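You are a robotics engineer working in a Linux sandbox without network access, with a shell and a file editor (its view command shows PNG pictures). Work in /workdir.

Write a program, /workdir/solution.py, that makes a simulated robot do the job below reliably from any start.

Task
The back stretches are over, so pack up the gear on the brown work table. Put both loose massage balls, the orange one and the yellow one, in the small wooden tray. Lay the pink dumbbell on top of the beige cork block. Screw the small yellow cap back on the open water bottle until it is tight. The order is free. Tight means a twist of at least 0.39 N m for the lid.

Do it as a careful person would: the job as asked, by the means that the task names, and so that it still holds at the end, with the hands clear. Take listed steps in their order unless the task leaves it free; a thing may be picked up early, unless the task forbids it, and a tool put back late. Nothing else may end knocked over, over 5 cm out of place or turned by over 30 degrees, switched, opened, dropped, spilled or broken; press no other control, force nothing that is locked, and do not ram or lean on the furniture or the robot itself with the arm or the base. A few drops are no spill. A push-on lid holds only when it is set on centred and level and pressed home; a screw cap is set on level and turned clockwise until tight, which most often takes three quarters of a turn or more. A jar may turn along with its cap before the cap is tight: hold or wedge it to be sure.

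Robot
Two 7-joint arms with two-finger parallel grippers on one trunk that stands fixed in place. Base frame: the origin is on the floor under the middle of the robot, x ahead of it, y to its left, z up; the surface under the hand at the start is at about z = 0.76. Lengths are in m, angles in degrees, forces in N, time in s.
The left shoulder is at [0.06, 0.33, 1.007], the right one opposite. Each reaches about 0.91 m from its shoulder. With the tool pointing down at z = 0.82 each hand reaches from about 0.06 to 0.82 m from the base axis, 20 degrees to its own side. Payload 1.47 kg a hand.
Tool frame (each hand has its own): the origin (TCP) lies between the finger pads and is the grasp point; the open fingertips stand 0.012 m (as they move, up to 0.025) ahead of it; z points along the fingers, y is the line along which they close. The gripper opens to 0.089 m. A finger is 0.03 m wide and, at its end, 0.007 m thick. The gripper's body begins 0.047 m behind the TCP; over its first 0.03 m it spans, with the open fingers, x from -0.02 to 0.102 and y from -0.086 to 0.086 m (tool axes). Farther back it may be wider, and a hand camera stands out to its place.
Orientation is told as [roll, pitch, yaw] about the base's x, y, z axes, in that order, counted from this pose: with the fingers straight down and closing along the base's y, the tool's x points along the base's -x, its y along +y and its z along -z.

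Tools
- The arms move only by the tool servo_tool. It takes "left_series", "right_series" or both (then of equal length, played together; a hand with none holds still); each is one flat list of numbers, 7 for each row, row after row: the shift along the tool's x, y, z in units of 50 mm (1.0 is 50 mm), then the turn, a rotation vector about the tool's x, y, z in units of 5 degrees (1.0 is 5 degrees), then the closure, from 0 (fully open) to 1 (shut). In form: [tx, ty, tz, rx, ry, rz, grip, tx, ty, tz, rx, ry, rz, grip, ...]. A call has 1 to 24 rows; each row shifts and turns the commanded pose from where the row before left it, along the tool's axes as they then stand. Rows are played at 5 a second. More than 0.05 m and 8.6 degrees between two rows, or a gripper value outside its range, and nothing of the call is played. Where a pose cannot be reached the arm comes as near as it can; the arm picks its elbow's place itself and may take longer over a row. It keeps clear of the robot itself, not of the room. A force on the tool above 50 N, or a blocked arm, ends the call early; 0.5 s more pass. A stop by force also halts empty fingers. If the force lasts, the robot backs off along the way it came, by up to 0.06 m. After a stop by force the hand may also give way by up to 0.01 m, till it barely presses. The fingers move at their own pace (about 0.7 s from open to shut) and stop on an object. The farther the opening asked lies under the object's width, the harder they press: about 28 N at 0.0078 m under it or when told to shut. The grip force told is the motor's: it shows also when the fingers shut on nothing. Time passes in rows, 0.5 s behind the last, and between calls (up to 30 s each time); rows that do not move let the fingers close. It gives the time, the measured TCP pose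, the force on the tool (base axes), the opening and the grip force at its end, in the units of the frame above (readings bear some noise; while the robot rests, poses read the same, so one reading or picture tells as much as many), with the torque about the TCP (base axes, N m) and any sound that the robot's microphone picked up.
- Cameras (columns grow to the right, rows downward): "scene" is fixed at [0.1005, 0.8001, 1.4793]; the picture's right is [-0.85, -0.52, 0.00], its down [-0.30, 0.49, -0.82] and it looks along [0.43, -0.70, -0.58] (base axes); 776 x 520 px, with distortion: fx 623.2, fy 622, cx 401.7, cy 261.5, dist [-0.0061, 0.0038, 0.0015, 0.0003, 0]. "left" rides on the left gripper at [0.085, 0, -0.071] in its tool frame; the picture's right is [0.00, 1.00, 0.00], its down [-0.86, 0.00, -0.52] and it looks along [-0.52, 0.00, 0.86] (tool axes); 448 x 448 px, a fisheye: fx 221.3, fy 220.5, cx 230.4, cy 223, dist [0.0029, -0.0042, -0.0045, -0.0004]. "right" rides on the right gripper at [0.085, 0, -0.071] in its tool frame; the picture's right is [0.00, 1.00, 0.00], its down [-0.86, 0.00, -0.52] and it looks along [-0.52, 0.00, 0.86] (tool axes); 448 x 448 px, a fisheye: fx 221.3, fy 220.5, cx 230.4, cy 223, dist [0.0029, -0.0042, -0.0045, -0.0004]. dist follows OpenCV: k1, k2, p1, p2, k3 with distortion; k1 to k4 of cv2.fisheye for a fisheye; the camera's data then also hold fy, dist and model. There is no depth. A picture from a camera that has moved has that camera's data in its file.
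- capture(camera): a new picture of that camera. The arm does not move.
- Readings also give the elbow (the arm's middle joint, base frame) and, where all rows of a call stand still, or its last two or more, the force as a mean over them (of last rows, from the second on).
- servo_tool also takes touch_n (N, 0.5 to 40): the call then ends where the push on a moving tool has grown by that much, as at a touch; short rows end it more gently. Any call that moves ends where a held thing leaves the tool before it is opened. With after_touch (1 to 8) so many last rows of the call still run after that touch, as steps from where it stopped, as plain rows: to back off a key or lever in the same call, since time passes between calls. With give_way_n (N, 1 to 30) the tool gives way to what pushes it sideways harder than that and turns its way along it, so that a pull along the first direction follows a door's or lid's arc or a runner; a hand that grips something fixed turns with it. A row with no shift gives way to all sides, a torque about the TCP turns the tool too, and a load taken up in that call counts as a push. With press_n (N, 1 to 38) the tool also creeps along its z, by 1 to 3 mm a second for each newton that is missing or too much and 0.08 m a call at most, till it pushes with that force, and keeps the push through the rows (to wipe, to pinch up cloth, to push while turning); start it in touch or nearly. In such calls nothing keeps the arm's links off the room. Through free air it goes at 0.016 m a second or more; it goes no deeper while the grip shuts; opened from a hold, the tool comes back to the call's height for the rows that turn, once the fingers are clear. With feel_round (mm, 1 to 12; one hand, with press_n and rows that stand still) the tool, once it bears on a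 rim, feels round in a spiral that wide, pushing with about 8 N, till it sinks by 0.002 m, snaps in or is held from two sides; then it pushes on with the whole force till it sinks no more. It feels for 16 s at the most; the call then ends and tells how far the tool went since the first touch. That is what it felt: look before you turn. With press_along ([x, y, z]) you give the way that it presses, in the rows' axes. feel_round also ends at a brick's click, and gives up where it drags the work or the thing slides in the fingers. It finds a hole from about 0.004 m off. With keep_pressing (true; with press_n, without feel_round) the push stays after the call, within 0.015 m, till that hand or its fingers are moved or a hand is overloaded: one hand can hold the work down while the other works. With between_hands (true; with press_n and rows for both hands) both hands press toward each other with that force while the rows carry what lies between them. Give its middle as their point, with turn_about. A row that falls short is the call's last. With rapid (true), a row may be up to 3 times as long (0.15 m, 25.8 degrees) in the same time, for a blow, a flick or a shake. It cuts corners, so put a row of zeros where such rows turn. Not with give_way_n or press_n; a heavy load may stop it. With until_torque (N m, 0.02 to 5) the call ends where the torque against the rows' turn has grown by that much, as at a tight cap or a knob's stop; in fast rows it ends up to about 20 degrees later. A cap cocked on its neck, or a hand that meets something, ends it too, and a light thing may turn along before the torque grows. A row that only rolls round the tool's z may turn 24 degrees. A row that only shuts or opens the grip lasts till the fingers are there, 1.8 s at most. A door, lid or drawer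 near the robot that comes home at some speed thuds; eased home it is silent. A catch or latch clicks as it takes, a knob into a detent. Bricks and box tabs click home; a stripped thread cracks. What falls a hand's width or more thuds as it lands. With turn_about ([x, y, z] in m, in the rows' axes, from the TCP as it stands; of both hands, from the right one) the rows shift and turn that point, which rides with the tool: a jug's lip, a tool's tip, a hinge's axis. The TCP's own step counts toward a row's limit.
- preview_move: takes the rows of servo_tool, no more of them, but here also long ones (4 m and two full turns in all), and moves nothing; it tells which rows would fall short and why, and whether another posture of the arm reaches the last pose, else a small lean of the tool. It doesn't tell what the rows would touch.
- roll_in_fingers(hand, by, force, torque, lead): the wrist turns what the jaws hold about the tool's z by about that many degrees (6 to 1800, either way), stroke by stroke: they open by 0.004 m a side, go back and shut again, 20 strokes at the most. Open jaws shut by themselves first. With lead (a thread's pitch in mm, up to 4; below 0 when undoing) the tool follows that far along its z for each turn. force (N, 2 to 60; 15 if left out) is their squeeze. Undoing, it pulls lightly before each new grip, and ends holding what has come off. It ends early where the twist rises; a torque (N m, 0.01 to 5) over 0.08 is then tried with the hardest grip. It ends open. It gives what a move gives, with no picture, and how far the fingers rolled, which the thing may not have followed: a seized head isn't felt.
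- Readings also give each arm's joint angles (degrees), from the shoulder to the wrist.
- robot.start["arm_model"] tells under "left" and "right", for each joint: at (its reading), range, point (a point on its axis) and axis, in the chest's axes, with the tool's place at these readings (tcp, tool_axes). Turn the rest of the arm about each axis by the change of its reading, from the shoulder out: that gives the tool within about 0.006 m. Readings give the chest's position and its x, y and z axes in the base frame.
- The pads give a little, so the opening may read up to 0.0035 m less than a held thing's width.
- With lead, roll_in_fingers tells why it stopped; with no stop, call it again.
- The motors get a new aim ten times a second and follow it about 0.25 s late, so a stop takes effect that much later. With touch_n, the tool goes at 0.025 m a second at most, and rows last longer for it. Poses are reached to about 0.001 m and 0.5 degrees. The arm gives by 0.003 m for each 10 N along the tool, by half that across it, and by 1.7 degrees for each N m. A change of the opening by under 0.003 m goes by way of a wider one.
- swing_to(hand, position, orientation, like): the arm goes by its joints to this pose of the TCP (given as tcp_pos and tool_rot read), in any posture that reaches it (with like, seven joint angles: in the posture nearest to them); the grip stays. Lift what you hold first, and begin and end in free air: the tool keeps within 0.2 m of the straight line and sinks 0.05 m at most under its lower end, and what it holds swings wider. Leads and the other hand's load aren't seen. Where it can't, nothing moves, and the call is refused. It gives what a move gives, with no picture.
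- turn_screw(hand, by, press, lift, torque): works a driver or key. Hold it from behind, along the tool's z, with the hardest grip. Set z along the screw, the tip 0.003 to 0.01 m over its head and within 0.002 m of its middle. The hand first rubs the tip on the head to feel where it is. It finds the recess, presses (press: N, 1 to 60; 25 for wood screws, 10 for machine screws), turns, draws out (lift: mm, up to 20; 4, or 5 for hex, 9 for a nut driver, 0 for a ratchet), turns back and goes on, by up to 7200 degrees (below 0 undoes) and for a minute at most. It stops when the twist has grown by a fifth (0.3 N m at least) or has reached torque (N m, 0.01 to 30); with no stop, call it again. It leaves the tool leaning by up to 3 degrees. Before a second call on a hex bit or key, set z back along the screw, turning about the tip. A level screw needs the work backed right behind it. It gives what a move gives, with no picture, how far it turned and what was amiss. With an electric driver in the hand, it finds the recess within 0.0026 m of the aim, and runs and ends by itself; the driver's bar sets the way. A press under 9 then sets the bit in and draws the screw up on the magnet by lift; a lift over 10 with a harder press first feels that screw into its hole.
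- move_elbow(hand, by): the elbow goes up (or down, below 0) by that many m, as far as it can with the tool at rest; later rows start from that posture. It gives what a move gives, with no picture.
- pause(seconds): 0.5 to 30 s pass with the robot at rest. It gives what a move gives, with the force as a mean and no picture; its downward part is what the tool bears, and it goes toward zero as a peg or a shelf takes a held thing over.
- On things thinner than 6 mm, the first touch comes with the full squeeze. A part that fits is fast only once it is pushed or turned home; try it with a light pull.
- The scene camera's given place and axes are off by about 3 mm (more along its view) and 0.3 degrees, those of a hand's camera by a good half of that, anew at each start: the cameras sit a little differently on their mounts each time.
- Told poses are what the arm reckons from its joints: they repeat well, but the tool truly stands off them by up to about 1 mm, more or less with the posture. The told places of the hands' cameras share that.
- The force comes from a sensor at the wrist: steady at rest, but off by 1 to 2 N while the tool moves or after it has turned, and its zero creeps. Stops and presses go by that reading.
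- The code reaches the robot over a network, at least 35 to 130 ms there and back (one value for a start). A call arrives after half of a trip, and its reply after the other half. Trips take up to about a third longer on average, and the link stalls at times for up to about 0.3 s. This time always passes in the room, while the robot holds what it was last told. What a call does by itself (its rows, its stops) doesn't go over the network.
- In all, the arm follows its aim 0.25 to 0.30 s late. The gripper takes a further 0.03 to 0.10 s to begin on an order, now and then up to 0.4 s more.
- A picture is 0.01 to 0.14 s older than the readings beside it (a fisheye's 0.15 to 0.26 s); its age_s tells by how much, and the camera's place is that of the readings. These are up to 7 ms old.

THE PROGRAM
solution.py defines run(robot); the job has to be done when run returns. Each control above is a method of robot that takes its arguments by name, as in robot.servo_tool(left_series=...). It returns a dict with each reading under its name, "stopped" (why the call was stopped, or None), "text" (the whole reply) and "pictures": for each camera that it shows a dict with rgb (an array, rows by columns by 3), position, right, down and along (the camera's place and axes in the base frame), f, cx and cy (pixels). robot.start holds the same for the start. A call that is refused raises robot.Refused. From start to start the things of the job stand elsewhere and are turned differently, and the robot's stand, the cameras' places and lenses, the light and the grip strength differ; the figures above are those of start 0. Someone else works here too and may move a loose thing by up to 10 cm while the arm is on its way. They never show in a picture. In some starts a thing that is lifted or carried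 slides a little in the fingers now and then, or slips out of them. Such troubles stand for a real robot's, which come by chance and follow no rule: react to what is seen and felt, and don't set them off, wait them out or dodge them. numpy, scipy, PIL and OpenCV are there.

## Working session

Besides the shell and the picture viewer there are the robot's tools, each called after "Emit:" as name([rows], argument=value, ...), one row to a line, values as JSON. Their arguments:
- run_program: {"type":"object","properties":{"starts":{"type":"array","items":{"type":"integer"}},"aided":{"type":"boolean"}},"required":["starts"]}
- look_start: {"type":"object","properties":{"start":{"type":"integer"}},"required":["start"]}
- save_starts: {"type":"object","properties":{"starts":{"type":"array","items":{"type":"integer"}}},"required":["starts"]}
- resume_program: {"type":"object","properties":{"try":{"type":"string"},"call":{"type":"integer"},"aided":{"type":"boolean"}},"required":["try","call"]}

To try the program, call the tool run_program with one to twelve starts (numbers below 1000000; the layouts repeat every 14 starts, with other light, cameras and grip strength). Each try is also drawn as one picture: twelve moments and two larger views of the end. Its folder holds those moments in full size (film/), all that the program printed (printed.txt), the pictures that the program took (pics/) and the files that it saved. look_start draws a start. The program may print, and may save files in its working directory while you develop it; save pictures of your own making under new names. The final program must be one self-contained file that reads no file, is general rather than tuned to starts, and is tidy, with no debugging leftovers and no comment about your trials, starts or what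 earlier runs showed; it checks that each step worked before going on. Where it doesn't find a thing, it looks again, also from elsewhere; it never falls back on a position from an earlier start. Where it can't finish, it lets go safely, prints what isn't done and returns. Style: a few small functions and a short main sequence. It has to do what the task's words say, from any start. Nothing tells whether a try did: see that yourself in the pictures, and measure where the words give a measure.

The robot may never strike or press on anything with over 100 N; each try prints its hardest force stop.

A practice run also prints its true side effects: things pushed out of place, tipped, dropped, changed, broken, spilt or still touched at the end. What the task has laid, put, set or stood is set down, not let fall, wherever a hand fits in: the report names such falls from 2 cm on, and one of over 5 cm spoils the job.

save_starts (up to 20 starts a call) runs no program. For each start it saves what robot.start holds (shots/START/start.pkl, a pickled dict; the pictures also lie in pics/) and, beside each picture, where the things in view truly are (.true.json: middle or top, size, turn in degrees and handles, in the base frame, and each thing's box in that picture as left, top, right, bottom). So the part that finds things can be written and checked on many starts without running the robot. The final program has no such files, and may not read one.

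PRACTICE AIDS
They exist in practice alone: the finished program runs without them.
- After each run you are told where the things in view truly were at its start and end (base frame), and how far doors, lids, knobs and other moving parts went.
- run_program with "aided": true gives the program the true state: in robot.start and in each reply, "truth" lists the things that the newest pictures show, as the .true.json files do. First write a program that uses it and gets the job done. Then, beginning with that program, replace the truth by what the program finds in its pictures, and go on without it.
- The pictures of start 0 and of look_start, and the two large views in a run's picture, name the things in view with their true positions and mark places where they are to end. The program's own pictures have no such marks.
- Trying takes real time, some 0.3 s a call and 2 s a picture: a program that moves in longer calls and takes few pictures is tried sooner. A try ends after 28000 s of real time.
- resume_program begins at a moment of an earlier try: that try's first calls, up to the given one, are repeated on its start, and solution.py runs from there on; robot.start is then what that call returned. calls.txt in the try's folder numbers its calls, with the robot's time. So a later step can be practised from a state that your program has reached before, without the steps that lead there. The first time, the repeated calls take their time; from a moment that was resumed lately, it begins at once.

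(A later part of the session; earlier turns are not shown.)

```bash
cd /workdir && cat src/30_rig.py src/40_skills.py
```

```text
# ---------------------------------------------------------------- the robot and what it knows

class Rig:
    """The robot's newest readings, the places of the things and the plain moves."""

    def __init__(self, robot):
        self.robot, self.readings = robot, dict(robot.start)
        self.arms = {hand: Arm(robot.start, hand) for hand in HANDS}
        self.closure = dict.fromkeys(HANDS, 0.0)
        self.things, self.clutter, self.hold = {}, None, None
        self.tray_home, self.cap_tight = None, False
        self.random = np.random.default_rng(0)

    def call(self, control, **arguments):
        try:
            reply = getattr(self.robot, control)(**arguments)
        except self.robot.Refused as refusal:
            raise Trouble(f"{control} was refused: {refusal}") from refusal
        self.readings.update(reply)
        return reply

    def view(self, camera, mask_robot=True):
        """A new picture, taken once the arms have settled."""
        self.call("pause", seconds=0.5)
        spheres = [sphere for hand in HANDS for sphere in zip(*self.body(hand)) if mask_robot]
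        return View(self.call("capture", camera=camera)["pictures"][camera], spheres)

    def pose(self, hand):
        angles = Rotation.from_euler("xyz", self.readings[f"{hand}_tool_rot"], degrees=True)
        return np.array(self.readings[f"{hand}_tcp_pos"]), angles.as_matrix() @ FINGERS_DOWN

    def joints(self, hand):
        return np.radians([self.readings[f"{hand}_joint angles"]])

    def opening(self, hand):
        return self.readings[f"{hand}_grip_width"]

    def play(self, hand, steps, **options):
        """Plays steps (shift and turn in tool axes); tells why they were stopped, if they were."""
        rows = np.c_[np.divide(steps, [0.05] * 3 + [5 * DEG] * 3), [self.closure[hand]] * len(steps)]
        for first in range(0, len(rows), 24):
            reply = self.call("servo_tool", **{f"{hand}_series": rows[first:first + 24].ravel().tolist()}, **options)
            if reply["stopped"]:
                return reply["stopped"]
        return None

    def grip(self, hand, opening):
        self.closure[hand] = 1 - min(opening / WIDE, 1)
        self.play(hand, np.zeros((2, 6)))
        return self.opening(hand)

    def feel(self, hand, *poses, pace=0.03, **options):
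        """Goes in straight lines through the poses; tells why it was stopped, if it was."""
        (position, axes), steps = self.pose(hand), []
        for goal, goal_axes in poses:
            shift, twist = goal - position, turn_between(axes, goal_axes)
            count = int(max(np.linalg.norm(shift) / pace, np.linalg.norm(twist) / (7 * DEG))) + 1
            for i in range(count):
                now = turn(twist * i / count) @ axes
                steps.append(np.r_[shift @ now, twist @ now] / count)
            position, axes = goal, goal_axes
        return self.play(hand, steps, **options)

    def move(self, hand, *poses, **options):
        stopped = self.feel(hand, *poses, **options)
        if stopped or np.linalg.norm(self.pose(hand)[0] - poses[-1][0]) > 0.008:
            raise Trouble(f"the {hand} hand did not arrive: {stopped or 'it fell short'}")

    def held_place(self):
        """Where the held thing is, unless it has slid in the fingers."""
        hold = self.hold
        (position, axes), middle = self.pose(hold.hand), GRIPS[hold.name].height * UP
        foot = position + axes @ hold.axes.T @ (hold.place[:3] + middle - hold.position) - middle
        return np.r_[foot, hold.place[3] + heading_of(axes) - heading_of(hold.axes)]

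    def load(self, hand):
        return self.hold.load if self.hold and self.hold.hand == hand else ()

    def body(self, hand):
        middles, radii = self.arms[hand].spheres(self.joints(hand), self.opening(hand), self.load(hand))
        return middles[0], radii

    def clearance(self, hand, q, opening, load=(), without=(), other=None):
        """The least gap between each posture and the table, the things, the clutter and the other arm."""
        middles, radii = self.arms[hand].spheres(q, opening, load)
        others, other_radii = other or self.body(OTHER[hand])
        gaps = [(cdist(middles.reshape(-1, 3), others) - other_radii).min(axis=1).reshape(middles.shape[:2])]
        gaps += [distance_to(name, place, middles) for name, place in self.things.items() if name not in without]
        if self.clutter is not None:
            nearest = np.clip(middles, GRID[0, 0, 0], GRID[-1, -1, -1])
            mapped = ndimage.map_coordinates(self.clutter, (nearest - GRID[0, 0, 0]).T / CELL, order=1, mode="nearest")
            gaps.append(np.hypot(np.maximum(mapped.T, 0), np.linalg.norm(middles - nearest, axis=-1)))
        above_table = (middles[..., 2] - radii > TABLE).all(axis=1)
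        return np.where(above_table, (np.min(gaps, axis=0) - radii).min(axis=1), -1.0)


# ---------------------------------------------------------------- planning

def crowding(gap):
    """The cost of passing things closely; endless where they are touched."""
    return np.where(gap > 0, 3 * np.maximum(1 - gap / 0.025, 0) ** 2, np.inf)


def strain(arm, q):
    """The cost of postures near the joints' ends."""
    return (np.maximum(1 - np.minimum(q - arm.low, arm.high - q) / 0.4, 0) ** 2).sum(axis=1)


def trace(rig, hand, q, position, axes, steps, opening, **setting):
    """Foresees straight moves from postures q: the postures at the end and the least gaps on the way."""
    arm = rig.arms[hand]
    q = np.broadcast_to(q, (len(position), 7))
    start, start_axes = arm.tool(q)
    twist, gap = turn_between(start_axes, axes), np.full(len(q), np.inf)
    for part in np.arange(1, steps + 1) / steps:
        q, reached = arm.solve(q, start + part * (position - start), turn(part * twist) @ start_axes)
        gap = np.minimum(gap, np.where(reached, rig.clearance(hand, q, opening, **setting), -1))
    return q, gap


def raised(arm, q):
    """Postures above this one, each higher and a little nearer the shoulder than the last."""
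    (position,), axes = arm.tool(q)
    inward = unit((arm.shoulder - position) * [1, 1, 0]) * (apart(arm.shoulder, position) > 0.55)
    for rise in (0.07, 0.14, 0.21, 0.28):
        q, reached = arm.solve(q, position + rise * (UP + 0.4 * inward), axes, 8)
        if reached[0]:
            yield q


def plan_swing(rig, hand, start, goal):
    """Postures that lead clear of everything from start to goal, found on a small roadmap."""
    arm, opening, load = rig.arms[hand], rig.opening(hand), rig.load(hand)
    nodes = np.vstack([start, goal, lookout(arm), *raised(arm, start), *raised(arm, goal)])
    allowance = max(0.003 - rig.clearance(hand, start, opening, load)[0], 0)
    for _ in range(4):
        a, b = np.triu_indices(len(nodes), 1)
        ways = np.linspace(nodes[a], nodes[b], 32, axis=1)
        gaps = rig.clearance(hand, ways.reshape(-1, 7), opening, load).reshape(len(a), -1)
        cost = np.zeros((len(nodes),) * 2)
        cost[a, b] = (0.5 + 0.3 * abs(nodes[a] - nodes[b]).max(axis=1) + crowding(gaps.min(axis=1) + allowance * (a == 0))
                      + 20 * np.maximum(0.04 - gaps[:, 6:-6].min(axis=1), 0))
        total, onward = dijkstra(cost, directed=False, indices=1, return_predecessors=True)
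        if np.isfinite(total[0]):
            route = [0]
            while route[-1] != 1:
                route.append(onward[route[-1]])
            return nodes[route]
        pairs = nodes[rig.random.integers(len(nodes), size=(2, 200))]
        fresh = pairs[0] + rig.random.random((200, 7)) * (pairs[1] - pairs[0]) + rig.random.normal(0, 0.2, (200, 7))
        fresh = np.clip(fresh, arm.low, arm.high)
        nodes = np.vstack([nodes, fresh[rig.clearance(hand, fresh, opening, load) > 0.05][:10]])
    raise Trouble(f"there is no clear way for the {hand} arm")


def swing(rig, hand, goal):
    """Takes the arm by its joints to a posture."""
    arm = rig.arms[hand]
    if abs(goal - rig.joints(hand)).max() < 0.01:
        return
    for a, b in pairwise(plan_swing(rig, hand, rig.joints(hand), goal)):
        postures = np.linspace(a, b, int(abs(b - a)[:6].max() / (80 * DEG)) + 2)[1:]
        for q, position, axes in zip(postures, *arm.tool(postures)):
            angles = Rotation.from_matrix(axes @ FINGERS_DOWN).as_euler("xyz", degrees=True)
            reply = rig.call("swing_to", hand=hand, position=position.tolist(), orientation=angles.tolist(),
                             like=np.degrees(q).tolist())
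            if reply["stopped"]:
                raise Trouble(f"the {hand} arm was stopped: {reply['stopped']}")


def lookout(arm, number=0):
    x, y, z, heading, tilt = LOOKOUTS[number]
    return arm.posture(np.array([[x, -arm.side * y, z]]), aim(-arm.side * heading, tilt)[None])[0]


def is_level(axes):
    return axes[..., 2:, 2] > -0.3


def way_out(axes):
    """The way a hand leaves a thing: straight back if it is level, else between that and straight up."""
    return unit(UP * ~is_level(axes) - axes[..., 2])


def rank_poses(rig, hand, poses, opening, seed=(), **setting):
    """Sorts (position, axes, cost) by how well the hand gets in and out; adds the postures there and outside."""
    if not poses:
        return []
    arm = rig.arms[hand]
    position, axes, cost = map(np.array, zip(*poses))
    q, reached = arm.posture(position, axes, *seed)
    if not reached.any():
        return []
    position, axes, cost, q = position[reached], axes[reached], cost[reached], q[reached]
    outside, gap = trace(rig, hand, q, position + HOVER * way_out(axes), axes, 4, opening, **setting)
    gap = np.minimum(gap, rig.clearance(hand, q, opening, **setting))
    cost = cost + crowding(gap) + np.maximum(strain(arm, q), strain(arm, outside))
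    return [Choice(cost[i], hand, position[i], axes[i], q[[i]], outside[[i]])
            for i in np.argsort(cost) if np.isfinite(cost[i])]


def vantage(name, axes, whence):
    """The level step away from a goal after which the hand and its load no longer hide it from the camera."""
    if name == "dumbbell":
        return np.copysign(0.09, axes[:2, 1] @ whence[:2]) * axes[:, 1] * [1, 1, 0]
    return -0.14 * (name in BALLS) * axes[:, 2] * [1, 1, 0]


def plan_carry(rig, hold, q, goals):
    """The lowest clear route from posture q to above a goal, by way of a pose from which the camera sees that."""
    hand, opening = hold.hand, GRIPS[hold.name].width
    (start,), (start_axes,) = rig.arms[hand].tool(q)
    lifted, routes = start + LIFT * UP * (rig.clearance(hand, q, opening, hold.load)[0] < 0.01), []
    for goal, rise, aside in product(goals, (0, 0.05, 0.12, 0.2), (0, -0.1, 0.1, -0.2, 0.2)):
        above = goal.position + LIFT * UP
        before = above + vantage(hold.name, goal.axes, start - above)
        level = max(lifted[2], above[2]) + rise
        across = unit(np.cross(before - start + [1e-6, 0, 0], UP))
        halfway = np.r_[((start + before) / 2 + aside * across)[:2], level]
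        poses = [(lifted, start_axes), (lifted + rise * way_out(start_axes), start_axes),
                 (halfway, turn(turn_between(start_axes, goal.axes) / 2) @ start_axes),
                 (before + rise * way_out(goal.axes), goal.axes), (before, goal.axes), (above, goal.axes)]
        routes.append((goal.cost + 8 * rise + 2 * abs(aside), poses))
    gap, worst = np.inf, 0
    for leg, steps in enumerate((1, 4, 12, 12, 4, 3)):
        position, axes = map(np.array, zip(*(poses[leg] for _, poses in routes)))
        q, leg_gap = trace(rig, hand, q, position, axes, steps, opening, load=hold.load, without=[hold.name])
        gap, worst = np.minimum(gap, leg_gap), np.maximum(worst, strain(rig.arms[hand], q))
    costs = [cost for cost, _ in routes] + crowding(gap) + worst
    return costs.min(), routes[costs.argmin()][1] if np.isfinite(costs.min()) else None


# ---------------------------------------------------------------- looking

def identify(rig, views):
    """The places of the things that the views show."""
    things = {}
    for name, enough in SEEN.items():
        if name == "bottle" and is_capped(things):
            things[name] = np.r_[things["cap"][:2], TABLE, 0]
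        elif not (rig.hold and rig.hold.name == name):
            place, match = find(name, views, things, [rig.things[name]] if name in rig.things else [])
            if match > enough:
                things[name] = place
    return things


def survey(rig, views=()):
    """Looks over the table with the free hands, and again from elsewhere as long as a thing is missing."""
    views = list(views)
    for number in range(1, len(LOOKOUTS)):
        for hand, stop in product(HANDS, (number, 0)):
            if not rig.load(hand):
                with suppress(Trouble):
                    swing(rig, hand, lookout(rig.arms[hand], stop))
                views.append(rig.view(hand))
        views.append(rig.view("scene"))
        things = identify(rig, views)
        if len(things) + bool(rig.hold) == len(SEEN):
            break
    rig.things = things
    if not rig.hold:
        rig.clutter = map_clutter(views, things)


def confirm(rig, name, views):
    """Refines a thing's place from close by; it has to be about where it was expected."""
    expected = rig.things[name]
    place, match = fit(name, views, rig.things | ({rig.hold.name: rig.held_place()} if rig.hold else {}), expected)
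    if match * FAMILIAR < SEEN[name] or apart(place, expected) > 0.015 or abs(place[3] - expected[3]) > 8 * DEG:
        raise Trouble(f"the {name} is not where it was")
    rig.things[name] = place
    return place


def is_capped(things):
    return "cap" in things and bool(things["cap"][2] > TABLE + RING_Z[0])


def balls_in_tray(things):
    """How far along the tray each ball in it lies."""
    spots = {ball: within(things[ball][:3], things["tray"]) for ball in BALLS if ball in things}
    return {ball: spot[0] for ball, spot in spots.items() if all(abs(spot) < (BALL_PLAY + 0.02, 0.025, TRAY[2]))}


def is_done(rig, name):
    things = rig.things
    if name not in things or BELONGS[name] not in things:
        return False
    if name == "cap":
        return rig.cap_tight and is_capped(things)
    if name == "dumbbell":
        parts = within(placed([middle for middle, _, _ in SOLIDS[name]], things[name]), things["block"])
        return all(z > BLOCK[2] and abs(x) < BLOCK[0] / 2 - 0.02 and abs(y) < BLOCK[1] / 2 - 0.02 for x, y, z in parts)
    balls = balls_in_tray(things)
    return len(balls) == 2 or abs(balls.get(name, 0)) > 2 * BALL_R - BALL_PLAY  # the first must leave room


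# ---------------------------------------------------------------- choosing grasps and places

def grasp_poses(arm, name, place, floor):
    """Tool poses with a thing between the pads and the fingers above a floor, each with a cost."""
    grip = GRIPS[name]
    for heading, tilt, lean in product(*map(np.radians, (grip.headings, grip.tilts, grip.leans))):
        axes = aim(place[3] + heading, tilt, lean)
        position = place[:3] + grip.height * UP - 0.005 * axes[:, 2]
        rise = max(floor + 0.002 + max(lowest(axes, grip.width), lowest(axes, grip.opening)) - position[2], 0)
        upward = UP if name in BALLS else UP - axes[2, 1] * axes[:, 1]
        askew = wrapped(place[3] + heading - arm.bearing(place))
        yield position + rise * upward / upward[2], axes, abs(tilt) + abs(lean) + 60 * rise + 0.1 * askew ** 2


def tray_slots(rig, hand, name):
    """Places for a ball, with costs: the far end of the empty tray, else the room beside the first ball."""
    tray = rig.things["tray"]
    first = [along for ball, along in balls_in_tray(rig.things).items() if ball != name]
    near = np.sign(within(rig.arms[hand].shoulder, tray))
    if first:
        room = BALL_PLAY + abs(first[0]) - 2 * BALL_R
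        slots = [(-np.sign(first[0]) * (BALL_PLAY - room / 2), 0)] if room > 0 else []
    else:
        slots = [(-near[0] * (BALL_PLAY - 0.005 - short), near[1] * short / 2) for short in (0, 0.006, 0.012)]
    return [(np.r_[placed([*slot, TRAY_FLOOR], tray), tray[3]], cost) for cost, slot in enumerate(slots)]


def proper_places(rig, hand, name):
    """Where a thing is to go, with costs. The cap faces the camera of the hand that will hold the bottle."""
    support = rig.things[BELONGS[name]]
    if name == "dumbbell":
        return [(support + [0, 0, BLOCK[2], (way + askew) * DEG], abs(askew) / 8)
                for way, askew in product((0, 180), (0, -12, 12))]
    if name == "cap":
        return [(np.r_[support[:3] + CAP_SEATED * UP, heading_of(clasp.axes) + way], clasp.cost)
                for clasp in bottle_clasps(rig, OTHER[hand])[:1] for way in (0, np.pi)]
    return tray_slots(rig, hand, name)


def spare_places(rig, hand, name):
    """Roomy places on the table that both hands reach, with costs."""
    area = np.s_[15:40:3, 45:96:3, 2]
    points, gaps = GRID[area].reshape(-1, 3), [rig.clutter[area].ravel()]
    gaps += [distance_to(other, place, points) for other, place in rig.things.items() if other != name]
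    return [(np.r_[points[i, :2], TABLE, rig.arms[hand].bearing(points[i]) + way], 0.2 * rank)
            for rank, i in enumerate(np.argsort(-np.min(gaps, axis=0))[:3]) for way in (0, np.pi)]


def bottle_clasps(rig, hand):
    """Ways to hold the bottle from the side, best first, that leave the other hand room to turn over it."""
    arm, other, bottle = rig.arms[hand], rig.arms[OTHER[hand]], rig.things["bottle"]
    turning, _ = other.posture(np.tile(bottle[:3] + (CAP_HOME + 0.025) * UP, (13, 1)),
                               np.array([aim(heading, 0) for heading in ROUND[::2]]))
    middles, radii = other.spheres(turning, GRIPS["cap"].opening)
    setting = dict(without=["bottle", "cap"], other=(np.vstack(middles), np.tile(radii, len(turning))))
    poses = []
    for askew, tilt, height in product(np.radians(range(-75, 76, 15)), (88 * DEG, 92 * DEG), (0.125,)):
        axes = aim(arm.bearing(bottle) + arm.side * askew, tilt)
        poses.append((bottle[:3] + height * UP - 0.005 * axes[:, 2], axes, abs(askew - 25 * DEG)))
    clasps = [clasp for seed in product((-0.7, 0, 0.7), (-2.4, -1.4, 0, 1.4, 2.4))
              for clasp in rank_poses(rig, hand, poses, WIDE, seed, **setting)]
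    return sorted(clasps, key=lambda clasp: clasp.cost + 0.05 * abs(clasp.outside - lookout(arm)).sum())


def hold_of(name, hand, position, axes, place):
    """What a hand holds that shuts on a thing in this pose; the round cap is counted as facing the hand's way."""
    load = [(*(placed(middle, place) - position) @ axes, rounding + np.linalg.norm(half[1:]))
            for middle, half, rounding in SOLIDS[name]]
    return Hold(name, hand, position, axes, np.r_[place[:3], heading_of(axes)] if name == "cap" else place, load)


def rank_goals(rig, hold, places):
    """The best tool poses that set the held thing on one of the places."""
    arm, poses = rig.arms[hold.hand], []
    for place, cost in places:
        if hold.name in BALLS:
            rim = TABLE + TRAY[2] * (place[2] > TABLE)
            poses += [(*pose, cost + more) for *pose, more in grasp_poses(arm, hold.name, place, rim)]
        else:
            position, axes = follow(hold.position, hold.axes, hold.place, place)
            position[2] = max(position[2], TABLE + 0.002 + lowest(axes, GRIPS[hold.name].width))
            poses.append((position, axes, cost))
    without = [hold.name, "tray"] + ["bottle"] * (hold.name == "cap") + ["block"] * (hold.name == "dumbbell")
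    return rank_poses(rig, hold.hand, poses, GRIPS[hold.name].width + RELEASE, without=without)[:3]


def choose_grasp(rig, name, destination):
    """The best grasp, by either hand, from which the thing can also be carried to the destination; or None."""
    place, options = rig.things[name], []
    for hand in HANDS:
        poses = list(grasp_poses(rig.arms[hand], name, place, place[2]))
        places, goals = destination(rig, hand, name), None
        for grasp in rank_poses(rig, hand, poses, GRIPS[name].opening, without=[name])[:12]:
            hold = hold_of(name, hand, grasp.position, grasp.axes, place)
            if goals is None or name not in BALLS:
                goals = rank_goals(rig, hold, places)
            if goals:
                options.append((grasp.cost + goals[0].cost, grasp, hold, goals))
    best, best_cost = None, np.inf
    for least_cost, grasp, hold, goals in sorted(options, key=lambda option: option[0]):
        if least_cost < best_cost - 0.5:
            cost = grasp.cost + plan_carry(rig, hold, grasp.posture, goals)[0]
            if cost < best_cost:
                best, best_cost = grasp, cost
    return best
```

```bash
cd /workdir && cat src/50_actions.py; cat dev/mk.sh dev/x.py dev/dbg.py dev/lg.sh
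```

```text
# ---------------------------------------------------------------- picking and placing

def pick_up(rig, name):
    grasp = choose_grasp(rig, name, proper_places) or choose_grasp(rig, name, spare_places)
    if not grasp:
        raise Trouble(f"no hand can get at the {name}")
    hand, grip, expected = grasp.hand, GRIPS[name], rig.things[name]
    rig.grip(hand, grip.opening)
    swing(rig, hand, grasp.outside)
    for back in (HOVER / 2, 0):
        position, axes = follow(grasp.position, grasp.axes, expected, confirm(rig, name, [rig.view(hand)]))
        rig.move(hand, (position + back * way_out(axes), axes), touch_n=TOUCH)
    if abs(rig.grip(hand, 0) - grip.width) > 0.006:
        raise Trouble(f"the {hand} hand missed the {name}")
    rig.hold = hold_of(name, hand, *rig.pose(hand), rig.things.pop(name))


def check_hold(rig):
    if rig.hold and rig.opening(rig.hold.hand) < 0.008:
        name, rig.hold = rig.hold.name, None
        raise Trouble(f"the {name} slipped out of the fingers")


def route_to(rig, destination):
    """Poses that bring the held thing to LIFT above its destination, or None."""
    goals = rank_goals(rig, rig.hold, destination(rig, rig.hold.hand, rig.hold.name))
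    return plan_carry(rig, rig.hold, rig.joints(rig.hold.hand), goals)[1] if goals else None


def set_down(rig, above, axes, floor):
    """Lowers the held thing from above its place until it bears, and lets go."""
    name, hand = rig.hold.name, rig.hold.hand
    rig.move(hand, (above, axes))
    below = above + (floor - 0.02 - rig.held_place()[2]) * UP
    touched = rig.feel(hand, (below, axes), touch_n=TOUCH + 6 * (name == "dumbbell"))
    check_hold(rig)
    place = rig.held_place()
    if not touched or place[2] > floor + 0.025:
        rig.move(hand, (above, axes))
        raise Trouble(f"the {name} does not come to rest where it should")
    rig.things[name], rig.hold = np.r_[place[:2], floor, place[3]], None
    withdraw(rig, hand, name, *[BELONGS[name]] * (floor > TABLE))


def withdraw(rig, hand, *touched):
    """Frees a hand, has it look whether the things that it touched stay put, and takes it to its resting place."""
    position, axes = rig.pose(hand)
    if rig.closure[hand] == 1:
        rig.grip(hand, WIDE if is_level(axes) else rig.opening(hand) + RELEASE)
    if rig.clearance(hand, rig.joints(hand), rig.opening(hand))[0] < 0.02:
        rig.feel(hand, (position + HOVER * way_out(axes), axes), pace=0.02)
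    views = [rig.view(hand)] if touched else []
    for name in touched:
        confirm(rig, name, views)
    swing(rig, hand, lookout(rig.arms[hand]))


def put_away(rig, route):
    """Takes the held ball or dumbbell to the tray or block, with a last look at that on arriving."""
    hand, support = rig.hold.hand, BELONGS[rig.hold.name]
    expected = rig.things[support]
    rig.move(hand, *route[:-1])
    above, axes = follow(*route[-1], expected, confirm(rig, support, [rig.view(hand)]))
    set_down(rig, above, axes, TABLE + (TRAY_FLOOR if support == "tray" else BLOCK[2]))


def lay_aside(rig):
    """Sets the held thing on a free part of the table, or else down right where it is."""
    position, axes = rig.pose(rig.hold.hand)
    route = route_to(rig, spare_places)
    if route:
        rig.move(rig.hold.hand, *route)
    else:
        rig.move(rig.hold.hand, (position + (TABLE + LIFT - rig.held_place()[2]) * UP, axes), touch_n=TOUCH)
    set_down(rig, *rig.pose(rig.hold.hand), TABLE)


def draw_tray_nearer(rig):
    """If the tray's far end is hardly in reach, hooks its near wall with shut fingers and slides it a little."""
    expected = rig.things["tray"]
    hand = min(HANDS, key=lambda hand: apart(rig.arms[hand].shoulder, expected))
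    arm, walls = rig.arms[hand], np.vstack([np.eye(3)[:2], -np.eye(3)[:2]])
    far_end = max(apart(arm.shoulder, placed([way * BALL_PLAY, 0, 0], expected)) for way in (-1, 1))
    drawn = 0 if rig.tray_home is None else apart(rig.tray_home, expected)
    length = min(far_end - EASY_REACH, MOST_DRAWN - drawn)
    if length < 0.009 or balls_in_tray(rig.things):
        return
    wall = walls[np.argmax(walls @ within(arm.shoulder, expected))]
    tip = placed(wall * (np.divide(TRAY, 2) - 0.032) + 0.024 * UP, expected)
    slants = {tilt: aim(arm.bearing(tip), tilt) for tilt in np.radians([30, 36, 42, 48])}
    poses = [(tip - fingertip(0) * axes[:, 2], axes, tilt) for tilt, axes in slants.items()]
    for hook in rank_poses(rig, hand, poses, 0.0, without=["tray"])[:1]:
        rig.grip(hand, 0.002)
        swing(rig, hand, hook.outside)
        place = confirm(rig, "tray", [rig.view(hand)])
        position, axes = follow(hook.position, hook.axes, expected, place)
        pull = length * turn(place[3] * UP) @ wall
        rig.move(hand, (position + 0.02 * UP, axes), (position, axes), touch_n=TOUCH)
        rig.things["tray"], rig.tray_home = place + [*pull, 0], rig.tray_home if drawn else place
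        rig.move(hand, (position + pull, axes), touch_n=3 * TOUCH)
        rig.move(hand, (position + 0.9 * pull + 0.02 * UP, axes))
        withdraw(rig, hand, "tray")


# ---------------------------------------------------------------- the cap

def clasp_bottle(rig, hand, look):
    """Takes hold of the bottle's body so that it cannot turn or tip."""
    clasps, expected = bottle_clasps(rig, hand), rig.things["bottle"]
    if not clasps:
        raise Trouble(f"the {hand} hand cannot get round the bottle")
    rig.grip(hand, WIDE)
    swing(rig, hand, clasps[0].outside)
    place = confirm(rig, "bottle", [rig.view(camera, mask_robot=False) for camera in HANDS]) if look else expected
    rig.move(hand, follow(clasps[0].position, clasps[0].axes, expected, place), pace=0.01)
    rig.grip(hand, 2 * BOTTLE_R + 0.006)
    if abs(rig.grip(hand, 0) - 2 * BOTTLE_R) > 0.01:
        raise Trouble(f"the {hand} hand missed the bottle")


def gap_under_cap(rig, holder, step=0.0002):
    """The gap between the neck ring and the cap, as the hand that holds the bottle sees it."""
    view, bottle = rig.view(holder), rig.things["bottle"][:3]
    front = bottle + CAP_R * unit((view.position - bottle) * [1, 1, 0])
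    strip = front + np.mgrid[-0.006:0.006:0.001, 0.185:0.24:step].T @ [view.across(front)[0], UP]
    yellow = np.flatnonzero(view.sample(view.likeness("cap"), strip).mean(axis=1) > 0.5)
    return step * (np.ptp(yellow) + 1 - len(yellow)) if step * len(yellow) > CAP_H else np.inf


def seat_cap(rig):
    """Lowers the held cap over the neck; if it stops on the rim, feels round for the way in and aims anew."""
    hand = rig.hold.hand
    for _ in range(4):
        views, (above, axes) = [rig.view(hand, mask_robot=False)], rig.pose(hand)
        cap = fit("cap", views, {}, rig.held_place())[0]
        seated = above + (confirm(rig, "bottle", views) - cap)[:3] + CAP_SEATED * UP
        rig.feel(hand, (seated + 0.02 * UP, axes), (seated - 0.008 * UP, axes), pace=0.003, touch_n=TOUCH)
        for search in ({}, {"feel_round": 6}):
            check_hold(rig)
            rig.play(hand, np.zeros((5, 6)), press_n=6, press_along=(-UP @ axes).tolist(), **search)
            gap = gap_under_cap(rig, OTHER[hand])
            if gap < GAP_SEATED:
                return
        if np.isfinite(gap):
            rig.hold = hold_of("cap", hand, *rig.pose(hand), np.r_[rig.held_place()[:2], TABLE + RING_Z[1] + gap, 0])
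        rig.move(hand, (above, axes), pace=0.01)
    raise Trouble("the cap does not go over the neck")


def tighten_cap(rig):
    """Lets the seated cap settle, takes it upright and turns it until the twist is reached and it is seen home."""
    hand = rig.hold.hand
    rig.things["cap"], rig.hold = np.r_[rig.held_place()[:2], TABLE + CAP_HOME, 0], None
    rig.grip(hand, 2 * CAP_R + 0.014)
    position = rig.things["cap"][:3] + (fingertip(2 * CAP_R) + 0.005) * UP
    rig.move(hand, (position, aim(heading_of(rig.pose(hand)[1]), 0)))
    for _ in range(3):
        reply = rig.call("roll_in_fingers", hand=hand, by=360, force=20, torque=TWIST, lead=3)
        if "rose to the torque" in reply["text"]:
            break
    else:
        raise Trouble("the cap does not get tight")
    withdraw(rig, hand)
    if gap_under_cap(rig, OTHER[hand]) > GAP_HOME:
        raise Trouble("the cap is stuck before it is home")
    rig.cap_tight = True


def screw_on_cap(rig, route):
    hand = rig.hold.hand
    rig.move(hand, *route)
    confirm(rig, "bottle", [rig.view(hand, mask_robot=False)])
    clasp_bottle(rig, OTHER[hand], look=True)
    seat_cap(rig)
    tighten_cap(rig)
    withdraw(rig, OTHER[hand])


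def take_cap_off(rig):
    """Undoes a cap that went on badly, so that it can be seated anew."""
    hand = rig.hold.hand
    rig.things["cap"], rig.hold = rig.hold.place, None
    clasp_bottle(rig, OTHER[hand], look=False)
    rig.call("roll_in_fingers", hand=hand, by=-720, force=20, torque=2 * TWIST, lead=-3)
    if abs(rig.opening(hand) - 2 * CAP_R) > 0.004:
        raise Trouble("the cap does not come off again")
    position, axes = rig.pose(hand)
    rig.hold = hold_of("cap", hand, position, axes, rig.things.pop("cap"))
    rig.move(hand, (position + LIFT * UP, axes), touch_n=2 * TOUCH)
    withdraw(rig, OTHER[hand])


# ---------------------------------------------------------------- the job

def work_on(rig, name):
    """Brings a thing where it belongs, or else to where it can be taken up better."""
    for needed in [BELONGS[name]] + [name] * (not rig.hold):
        if needed not in rig.things:
            raise Trouble(f"the {needed} is not to be seen")
    if not rig.hold:
        if name in BALLS:
            draw_tray_nearer(rig)
        pick_up(rig, name)
        if is_capped({name: rig.hold.place}):
            take_cap_off(rig)
    route = route_to(rig, proper_places)
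    if not route:
        lay_aside(rig)
    elif name == "cap":
        screw_on_cap(rig, route)
    else:
        put_away(rig, route)


def recover(rig, trouble):
    """Notes whether a thing is still held, takes the empty hands out of the way and looks over the table."""
    print(f"Looking again, since {trouble}.")
    rig.call("pause", seconds=1)
    with suppress(Trouble):
        check_hold(rig)
    close_views = [rig.view(hand) for hand in HANDS]
    for hand in sorted(HANDS, key=lambda hand: is_level(rig.pose(hand)[1])):
        if not rig.load(hand):
            with suppress(Trouble):
                withdraw(rig, hand)
    survey(rig, close_views)


def see_to(rig, name):
    """Tries a few times to finish one thing, and ends with empty hands."""
    for attempt in range(TRIES + 2):
        try:
            if attempt < TRIES and not is_done(rig, name):
                work_on(rig, name)
            elif rig.hold:
                lay_aside(rig)
        except Trouble as trouble:
            recover(rig, trouble)


def undone(rig):
    return [name for name in BELONGS if not is_done(rig, name)]


def run(robot):
    rig = Rig(robot)
    survey(rig)
    for _ in range(ROUNDS):
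        for name in undone(rig):
            see_to(rig, name)
        survey(rig)
        if not undone(rig):
            print("The gear is packed up.")
            return
    print(f"Not done: {', '.join(undone(rig))}.")
cd /workdir; cat src/*.py dev/truthlib.py dev/dbg.py $1 > solution.py
# dev only: open the fingers part-way through the first carry of chosen things
_play=Rig.play; _done=set()
def play(self,hand,steps,**o):
    h=self.hold
    if h and h.hand==hand and not o and len(steps)>8 and h.name in INJECT and h.name not in _done:
        _done.add(h.name); rg=np.random.default_rng(int(self.readings['time']*1000)); k=int(rg.integers(4,len(steps)+1))
        rows=np.c_[np.divide(steps,[0.05]*3+[5*DEG]*3),[1.]*len(steps)][:k+2]; rows[k-1:,6]=1-(GRIPS[h.name].width+.012)/WIDE
        for f in range(0,len(rows),24): self.call('servo_tool',**{hand+'_series':rows[f:f+24].ravel().tolist()})
        _play(self,hand,np.zeros((3,6))); print('INJECT',h.name,k,len(steps),self.pose(hand)[0]); return 'the held thing left the tool'
    return _play(self,hand,steps,**o)
Rig.play=play
INJECT=['cap','dumbbell','yellow ball']
import signal; signal.alarm(1200)
import pickle,sys,time as _time; _f=open("log.txt","w",buffering=1); _print=print
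def log(*a): _f.write(" ".join(map(str,a))+"\n")
def print(*a): log('PRINT',*a); _print(*a)
np.set_printoptions(suppress=True,linewidth=200,precision=4)
_call=Rig.call; TRUTH={}; _R=[]
def call(self,control,**k):
    _R[:]=[self]
    try: o=_call(self,control,**k)
    except Trouble as t: log('REFUSED',control,k,t); raise
    self.n=getattr(self,'n',0)+1
    if control=='capture':
        TRUTH.update(truth_things(o.get('truth',[]),TRUTH))
        pickle.dump({**self.readings,'things':dict(self.things),'loads':{h:self.load(h) for h in HANDS},'T':dict(TRUTH),'hold':tuple(self.hold or ())},open(f'p{self.n:03d}.pkl','wb')); log(self.n,'capture',k['camera'])
    elif control!='pause':
        hand=k.get('hand') or ('left' if 'left_series' in k else 'right' if 'right_series' in k else None)
        log(self.n,control,hand,{a:b for a,b in k.items() if np.isscalar(b) and a!='hand'},len(k.get(f'{hand}_series',[]))//7,brief(o,hand))
    if control=='swing_to': log('DEV',round(abs(np.subtract(k['like'],o[hand+'_joint angles'])).max(),1),np.round(k['like']))
    return o
Rig.call=call
def err(n,p):
    if n not in TRUTH: return ''
    d=p-TRUTH[n]; return f'err {np.round(d[:3]*1000,1)} {np.degrees((d[3]+np.pi/2)%np.pi-np.pi/2)*(n in OBLONG):.1f}'
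_find=find
def find(name,*a,**k):
    global _q; _q=1; p,m=_find(name,*a,**k); _q=0; log('  FIND',name,p,round(float(m),2),err(name,p)); return p,m
_fit=fit; _q=0
def fit(name,*a,**k):
    p,m=_fit(name,*a,**k)
    if not _q: log('  FIT',name,p,round(float(m),2),err(name,p))
    return p,m
_gap=gap_under_cap
def gap_under_cap(*a):
    g=_gap(*a); log('GAP',round(g*1000,1),(TRUTH['cap']-TRUTH['bottle'])[:3]*1000 if 'cap' in TRUTH and 'bottle' in TRUTH else ''); return g
_mc=map_clutter
def map_clutter(*a):
    c=_mc(*a); np.save(f'c{_R[0].n:03d}.npy',np.float16(c)); return c
# usage: lg.sh run from to
awk -v a=${2:-0} -v b=${3:-9999} '$1+0>0{n=$1} n>=a&&n<=b' /workdir/runs/$1/log.txt | grep -v "capture\|^DEV" | sed 's/ | joint angles: [^|]*//; s/ | finger_force: / F/; s/ | grip_width: / w/; s/ | tcp_pos://; s/ | tool_rot://; s/ | ft_force:/ f/; s/ | wrist_torque:/ t/; s/servo_tool/sv/; s/time: /@/; s/{} //; s/the force on the tool changed by as much as was asked/TOUCH/; s/, /,/g' | sed 's/| mean force: [^]]*\]//; s/; the commanded pose.*//; s/stopped in row/row/' | tr -s ' ' | cut -c1-260
```

Emit:
run_program(starts=[3,11,17,22,26,30], aided=true)

```text
start 3: the program ran to its end; ended at 639 s after 404 calls; force stops 0; side effects: none; picture: runs/023_start3/film.png
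truly, at the start (base frame, m): massage ball middle [0.405, -0.167, 0.791], turned -176.0 degrees; wooden tray middle [0.774, -0.109, 0.774], turned -137.0 degrees; massage ball middle [0.655, -0.373, 0.791], turned 29.0 degrees; dumbbell middle [0.832, 0.232, 0.785], turned -135.0 degrees; cork block middle [0.418, 0.217, 0.798], turned 88.0 degrees; water bottle middle [0.601, 0.072, 0.866], turned -97.0 degrees; timer dial middle [0.453, -0.428, 0.843], turned to 0.0 degrees (shut 0.0, open 240.0); timer start button middle [0.383, -0.428, 0.83], slid to -0.0 (shut 0.0, open 0.002)
truly, at the end (base frame, m): massage ball middle [0.807, -0.084, 0.797], turned 133.0 degrees; wooden tray middle [0.776, -0.107, 0.774], turned -137.0 degrees; massage ball middle [0.465, -0.355, 0.791], turned -159.0 degrees; dumbbell middle [0.418, 0.216, 0.861], turned -2.0 degrees; cork block middle [0.418, 0.217, 0.798], turned 88.0 degrees; water bottle middle [0.602, 0.072, 0.866], turned -98.0 degrees; timer dial middle [0.451, -0.428, 0.843], turned to 0.0 degrees (shut 0.0, open 240.0); timer start button middle [0.381, -0.428, 0.83], slid to -0.0 (shut 0.0, open 0.002); hold timer middle [0.418, -0.43, 0.795], turned -180.0 degrees; massager power button middle [0.48, -0.58, 0.821], slid to -0.0 (shut 0.0, open 0.002); right massage head middle [0.413, -0.625, 0.832], turned to 0.0 degrees (shut 0.0, open 360.0); left massage head middle [0.541, -0.625, 0.832], turned to -0.0 degrees (shut 0.0, open 360.0); lid middle [0.602, 0.072, 0.97], turned -83.0 degrees; back massager middle [0.48, -0.62, 0.79], turned 180.0 degrees
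truly, parts that move: timer dial turns from 0 (shut) to 240 (open) degrees: 0 at the start, 0 to 0 on the way, 0 at the end; timer start button slides from 0 (shut) to 2 (open) mm: -0 at the start, -0 to -0 on the way, -0 at the end; massager power button slides from 0 (shut) to 2 (open) mm: -0 at the start, -0 to -0 on the way, -0 at the end; right massage head turns from 0 (shut) to 360 (open) degrees: 0 at the start, 0 to 0 on the way, 0 at the end; left massage head turns from 0 (shut) to 360 (open) degrees: -0 at the start, -0 to -0 on the way, -0 at the end
INJECT yellow ball 10 12 [ 0.7196 -0.148   0.858 ]
Looking again, since the right hand did not arrive: the held thing left the tool.
Looking again, since the right hand did not arrive: stopped in row 2 (right hand): the force on the tool changed by as much as was asked; the commanded pose now lies on the row's line, as far along as the tool got.
Looking again, since the right hand did not arrive: stopped in row 2 (right hand): the force on the tool changed by as much as was asked; the commanded pose now lies on the row's line, as far along as the tool got.
Looking again, since the right hand did not arrive: stopped in row 2 (right hand): the force on the tool changed by as much as was asked; the commanded pose now lies on the row's line, as far along as the tool got.
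INJECT cap 8 20 [ 0.5514 -0.1036  0.9942]
Looking again, since the left hand did not arrive: the held thing left the tool.
INJECT dumbbell 20 24 [0.5255 0.2177 0.911 ]
Looking again, since the left hand did not arrive: the held thing left the tool.
Looking again, since the right hand did not arrive: stopped in row 2 (right hand): the force on the tool changed by as much as was asked; the commanded pose now lies on the row's line, as far along as the tool got.
Looking again, since the right hand did not arrive: stopped in row 2 (right hand): the force on the tool changed by as much as was asked; the commanded pose now lies on the row's line, as far along as the tool got.
Looking again, since the right hand did not arrive: stopped in row 2 (right hand): the force on the tool changed by as much as was asked; the commanded pose now lies on the row's line, as far along as the tool got.
Looking again, since the right hand did not arrive: stopped in row 2 (right hand): the force on the tool changed by as much as was asked; the commanded pose now lies on the row's line, as far along as the tool got.
Not done: yellow ball.

start 11: the program did not end by itself; ended at 680 s after 354 calls; force stops 0; side effects: water bottle is still touched; water bottle/cap is still touched; picture: runs/023_start11/film.png
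truly, at the start (base frame, m): massage ball middle [0.517, -0.077, 0.791], turned -166.0 degrees; wooden tray middle [0.898, -0.049, 0.774], turned 161.0 degrees; massage ball middle [0.495, -0.291, 0.791], turned -96.0 degrees; dumbbell middle [0.684, -0.073, 0.785], turned -127.0 degrees; cork block middle [0.523, 0.098, 0.798], turned 169.0 degrees; water bottle middle [0.591, -0.341, 0.866], turned 46.0 degrees; timer start button middle [0.383, -0.428, 0.83], slid to -0.0 (shut 0.0, open 0.002); timer dial middle [0.453, -0.428, 0.843], turned to 0.0 degrees (shut 0.0, open 240.0); lid middle [0.52, -0.22, 0.766], turned -90.0 degrees
truly, at the end (base frame, m): massage ball middle [0.449, -0.1, 0.791], turned -166.0 degrees; wooden tray middle [0.87, -0.041, 0.774], turned 161.0 degrees; massage ball middle [0.658, -0.22, 0.791], turned 173.0 degrees; dumbbell middle [0.684, -0.073, 0.785], turned -127.0 degrees; cork block middle [0.523, 0.098, 0.798], turned 169.0 degrees; water bottle middle [0.594, -0.342, 0.867], turned 48.0 degrees; lid middle [0.59, -0.346, 1.006], turned -105.0 degrees; timer dial middle [0.453, -0.428, 0.843], turned to 0.0 degrees (shut 0.0, open 240.0); hold timer middle [0.42, -0.43, 0.795], turned -180.0 degrees; timer start button middle [0.383, -0.428, 0.83], slid to -0.0 (shut 0.0, open 0.002); tumbler middle [0.7, -0.53, 0.806], turned -90.0 degrees; massager power button middle [0.48, -0.58, 0.821], slid to -0.0 (shut 0.0, open 0.002); left massage head middle [0.541, -0.625, 0.832], turned to -0.0 degrees (shut 0.0, open 360.0); back massager middle [0.48, -0.62, 0.79], turned 180.0 degrees; right massage head middle [0.413, -0.625, 0.832], turned to 0.0 degrees (shut 0.0, open 360.0); teaspoon middle [0.81, -0.57, 0.767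], turned -87.0 degrees
truly, parts that move: timer start button slides from 0 (shut) to 2 (open) mm: -0 at the start, -0 to -0 on the way, -0 at the end; timer dial turns from 0 (shut) to 240 (open) degrees: 0 at the start, 0 to 0 on the way, 0 at the end; left massage head turns from 0 (shut) to 360 (open) degrees: -0 at the start, -0 to -0 on the way, -0 at the end; massager power button slides from 0 (shut) to 2 (open) mm: -0 at the start, -0 to -0 on the way, -0 at the end; right massage head turns from 0 (shut) to 360 (open) degrees: 0 at the start, 0 to 0 on the way, 0 at the end
INJECT yellow ball 10 16 [ 0.6363 -0.209   0.8914]
Looking again, since the right hand did not arrive: the held thing left the tool.
INJECT cap 13 19 [ 0.5815 -0.3223  1.0374]
Looking again, since the right hand did not arrive: the held thing left the tool.
Looking again, since the cap does not go over the neck.

start 17: the program did not end by itself; ended at 644 s after 362 calls; force stops 0; side effects: dumbbell light is still touched; dumbbell was let fall 3 cm into its place; picture: runs/023_start17/film.png
truly, at the start (base frame, m): massage ball middle [0.405, -0.167, 0.791], turned -176.0 degrees; wooden tray middle [0.774, -0.109, 0.774], turned -137.0 degrees; massage ball middle [0.655, -0.373, 0.791], turned 29.0 degrees; dumbbell middle [0.832, 0.232, 0.785], turned -135.0 degrees; cork block middle [0.418, 0.217, 0.798], turned 88.0 degrees; water bottle middle [0.601, 0.072, 0.866], turned -97.0 degrees; timer start button middle [0.383, -0.428, 0.83], slid to -0.0 (shut 0.0, open 0.002); timer dial middle [0.453, -0.428, 0.843], turned to 0.0 degrees (shut 0.0, open 240.0)
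truly, at the end (base frame, m): massage ball middle [0.803, -0.083, 0.797], turned 134.0 degrees; wooden tray middle [0.775, -0.107, 0.774], turned -138.0 degrees; massage ball middle [0.752, -0.129, 0.797], turned 30.0 degrees; dumbbell middle [0.818, 0.232, 0.785], turned -129.0 degrees; cork block middle [0.418, 0.217, 0.798], turned 88.0 degrees; water bottle middle [0.599, 0.069, 0.866], turned -98.0 degrees; dumbbell middle [0.92, 0.08, 0.792], turned -87.0 degrees; rolled exercise mat middle [1.087, 0.1, 0.816], turned -90.0 degrees; timer dial middle [0.453, -0.428, 0.843], turned to 0.0 degrees (shut 0.0, open 240.0); timer start button middle [0.383, -0.428, 0.83], slid to -0.0 (shut 0.0, open 0.002); hold timer middle [0.42, -0.43, 0.795], turned 180.0 degrees; massager power button middle [0.48, -0.58, 0.821], slid to -0.0 (shut 0.0, open 0.002); right massage head middle [0.413, -0.625, 0.832], turned to 0.0 degrees (shut 0.0, open 360.0); left massage head middle [0.541, -0.625, 0.832], turned to -0.0 degrees (shut 0.0, open 360.0); back massager middle [0.48, -0.62, 0.79], turned 180.0 degrees; lid middle [0.458, -0.171, 0.776], turned -51.0 degrees
truly, parts that move: timer start button slides from 0 (shut) to 2 (open) mm: -0 at the start, -0 to -0 on the way, -0 at the end; timer dial turns from 0 (shut) to 240 (open) degrees: 0 at the start, 0 to 0 on the way, 0 at the end; massager power button slides from 0 (shut) to 2 (open) mm: -0 at the start, -0 to -0 on the way, -0 at the end; right massage head turns from 0 (shut) to 360 (open) degrees: 0 at the start, 0 to 0 on the way, 0 at the end; left massage head turns from 0 (shut) to 360 (open) degrees: -0 at the start, -0 to -0 on the way, -0 at the end
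INJECT yellow ball 6 12 [ 0.6954 -0.2314  0.8582]
Looking again, since the right hand did not arrive: the held thing left the tool.
INJECT cap 12 20 [ 0.5751 -0.0242  1.0401]
Looking again, since the left hand did not arrive: the held thing left the tool.
Looking again, since the cap does not go over the neck.
Looking again, since the left hand did not arrive: it fell short.
Looking again, since the left hand did not arrive: it fell short.
INJECT dumbbell 5 24 [0.7681 0.2285 0.8666]
Looking again, since the left hand did not arrive: the held thing left the tool.

start 22: the program did not end by itself; ended at 604 s after 308 calls; force stops 0; side effects: water bottle is still touched; water bottle/cap is still touched; picture: runs/023_start22/film.png
truly, at the start (base frame, m): massage ball middle [0.424, -0.197, 0.791], turned -10.0 degrees; wooden tray middle [0.619, -0.009, 0.774], turned -115.0 degrees; massage ball middle [0.858, -0.173, 0.791], turned 114.0 degrees; dumbbell middle [0.816, 0.272, 0.785], turned 122.0 degrees; cork block middle [0.552, 0.303, 0.798], turned -173.0 degrees; water bottle middle [0.403, 0.017, 0.866], turned -39.0 degrees; timer start button middle [0.383, -0.428, 0.83], slid to -0.0 (shut 0.0, open 0.002); lid middle [0.52, -0.22, 0.766], turned -90.0 degrees; timer dial middle [0.453, -0.428, 0.843], turned to 0.0 degrees (shut 0.0, open 240.0)
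truly, at the end (base frame, m): massage ball middle [0.602, -0.041, 0.797], turned 11.0 degrees; wooden tray middle [0.619, -0.009, 0.774], turned -115.0 degrees; massage ball middle [0.63, 0.02, 0.797], turned 169.0 degrees; dumbbell middle [0.816, 0.272, 0.785], turned 122.0 degrees; cork block middle [0.552, 0.303, 0.798], turned -173.0 degrees; water bottle middle [0.404, 0.018, 0.867], turned -37.0 degrees; lid middle [0.405, 0.016, 0.98], turned -49.0 degrees
truly, parts that move: timer start button slides from 0 (shut) to 2 (open) mm: -0 at the start, -0 to -0 on the way, -0 at the end; timer dial turns from 0 (shut) to 240 (open) degrees: 0 at the start, 0 to 0 on the way, 0 at the end; left massage head turns from 0 (shut) to 360 (open) degrees: -0 at the start, -0 to -0 on the way, -0 at the end; massager power button slides from 0 (shut) to 2 (open) mm: -0 at the start, -0 to -0 on the way, -0 at the end; right massage head turns from 0 (shut) to 360 (open) degrees: 0 at the start, 0 to 0 on the way, 0 at the end
INJECT yellow ball 4 14 [ 0.7897 -0.1142  0.8498]
Looking again, since the right hand did not arrive: the held thing left the tool.
INJECT cap 15 19 [0.4046 0.0223 1.0402]
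Looking again, since the left hand did not arrive: the held thing left the tool.
Looking again, since the cap does not go over the neck.
Looking again, since the cap does not go over the neck.

start 26: the program did not end by itself; ended at 646 s after 333 calls; force stops 0; side effects: dumbbell light was dropped, not set down; dumbbell was let fall 10 cm into its place; picture: runs/023_start26/film.png
truly, at the start (base frame, m): massage ball middle [0.602, -0.146, 0.791], turned -142.0 degrees; wooden tray middle [0.759, -0.106, 0.774], turned -81.0 degrees; massage ball middle [0.824, -0.245, 0.791], turned -73.0 degrees; dumbbell middle [0.736, 0.313, 0.785], turned -54.0 degrees; cork block middle [0.481, 0.287, 0.798], turned -16.0 degrees; water bottle middle [0.462, -0.136, 0.866], turned 176.0 degrees; timer start button middle [0.383, -0.428, 0.83], slid to -0.0 (shut 0.0, open 0.002); timer dial middle [0.453, -0.428, 0.843], turned to 0.0 degrees (shut 0.0, open 240.0); lid middle [0.52, -0.22, 0.766], turned -90.0 degrees; hold timer middle [0.42, -0.43, 0.795], turned 180.0 degrees
truly, at the end (base frame, m): massage ball middle [0.751, -0.069, 0.797], turned -131.0 degrees; wooden tray middle [0.753, -0.105, 0.774], turned -80.0 degrees; massage ball middle [0.764, -0.139, 0.797], turned -82.0 degrees; dumbbell middle [0.588, 0.335, 0.785], turned 72.0 degrees; cork block middle [0.477, 0.275, 0.798], turned -17.0 degrees; water bottle middle [0.463, -0.136, 0.866], turned 176.0 degrees; timer dial middle [0.453, -0.428, 0.843], turned to 0.0 degrees (shut 0.0, open 240.0); timer start button middle [0.383, -0.428, 0.83], slid to -0.0 (shut 0.0, open 0.002); hold timer middle [0.42, -0.43, 0.795], turned 180.0 degrees; massager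 power button middle [0.48, -0.58, 0.821], slid to -0.0 (shut 0.0, open 0.002); right massage head middle [0.413, -0.625, 0.832], turned to 0.0 degrees (shut 0.0, open 360.0); left massage head middle [0.541, -0.625, 0.832], turned to -0.0 degrees (shut 0.0, open 360.0); back massager middle [0.48, -0.62, 0.79], turned 180.0 degrees
truly, parts that move: timer start button slides from 0 (shut) to 2 (open) mm: -0 at the start, -0 to -0 on the way, -0 at the end; timer dial turns from 0 (shut) to 240 (open) degrees: 0 at the start, 0 to 0 on the way, 0 at the end; massager power button slides from 0 (shut) to 2 (open) mm: -0 at the start, -0 to -0 on the way, -0 at the end; right massage head turns from 0 (shut) to 360 (open) degrees: 0 at the start, 0 to 0 on the way, 0 at the end; left massage head turns from 0 (shut) to 360 (open) degrees: -0 at the start, -0 to -0 on the way, -0 at the end
INJECT cap 19 19 [ 0.4651 -0.1333  1.0405]
Looking again, since the right hand did not arrive: the held thing left the tool.
Looking again, since the cap does not go over the neck.
Looking again, since the cap does not go over the neck.
Looking again, since the cap does not go over the neck.
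INJECT dumbbell 12 16 [0.5295 0.3876 0.9109]
Looking again, since the left hand did not arrive: the held thing left the tool.

start 30: the program ran to its end; ended at 386 s after 228 calls; force stops 0; side effects: none; picture: runs/023_start30/film.png
truly, at the start (base frame, m): massage ball middle [0.734, -0.075, 0.791], turned 113.0 degrees; wooden tray middle [0.833, -0.282, 0.774], turned 174.0 degrees; massage ball middle [0.526, -0.08, 0.791], turned 120.0 degrees; dumbbell middle [0.516, 0.056, 0.785], turned -109.0 degrees; cork block middle [0.62, 0.259, 0.798], turned -29.0 degrees; water bottle middle [0.401, -0.115, 0.866], turned 91.0 degrees; timer start button middle [0.383, -0.428, 0.83], slid to -0.0 (shut 0.0, open 0.002); timer dial middle [0.453, -0.428, 0.843], turned to 0.0 degrees (shut 0.0, open 240.0); hold timer middle [0.42, -0.43, 0.795], turned 180.0 degrees; lid middle [0.52, -0.22, 0.766], turned -90.0 degrees
truly, at the end (base frame, m): massage ball middle [0.867, -0.289, 0.797], turned 120.0 degrees; wooden tray middle [0.83, -0.284, 0.774], turned 172.0 degrees; massage ball middle [0.796, -0.28, 0.797], turned 11.0 degrees; dumbbell middle [0.627, 0.274, 0.861], turned -120.0 degrees; cork block middle [0.625, 0.271, 0.798], turned -29.0 degrees; water bottle middle [0.4, -0.114, 0.866], turned 83.0 degrees; timer dial middle [0.453, -0.428, 0.843], turned to 0.0 degrees (shut 0.0, open 240.0); timer start button middle [0.383, -0.428, 0.83], slid to -0.0 (shut 0.0, open 0.002); lid middle [0.4, -0.114, 0.97], turned -94.0 degrees; hold timer middle [0.42, -0.43, 0.795], turned 180.0 degrees; massager power button middle [0.48, -0.58, 0.821], slid to -0.0 (shut 0.0, open 0.002); right massage head middle [0.413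, -0.625, 0.832], turned to 0.0 degrees (shut 0.0, open 360.0); left massage head middle [0.541, -0.625, 0.832], turned to -0.0 degrees (shut 0.0, open 360.0); back massager middle [0.48, -0.62, 0.79], turned 180.0 degrees
truly, parts that move: timer start button slides from 0 (shut) to 2 (open) mm: -0 at the start, -0 to -0 on the way, -0 at the end; timer dial turns from 0 (shut) to 240 (open) degrees: 0 at the start, 0 to 0 on the way, 0 at the end; massager power button slides from 0 (shut) to 2 (open) mm: -0 at the start, -0 to -0 on the way, -0 at the end; right massage head turns from 0 (shut) to 360 (open) degrees: 0 at the start, 0 to 0 on the way, 0 at the end; left massage head turns from 0 (shut) to 360 (open) degrees: -0 at the start, -0 to -0 on the way, -0 at the end
INJECT yellow ball 8 16 [ 0.6643 -0.1976  0.8581]
Looking again, since the right hand did not arrive: the held thing left the tool.
INJECT cap 13 20 [ 0.4288 -0.1397  1.0381]
Looking again, since the right hand did not arrive: the held thing left the tool.
INJECT dumbbell 11 11 [0.5777 0.179  0.9112]
Looking again, since the left hand did not arrive: the held thing left the tool.
The gear is packed up.
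```

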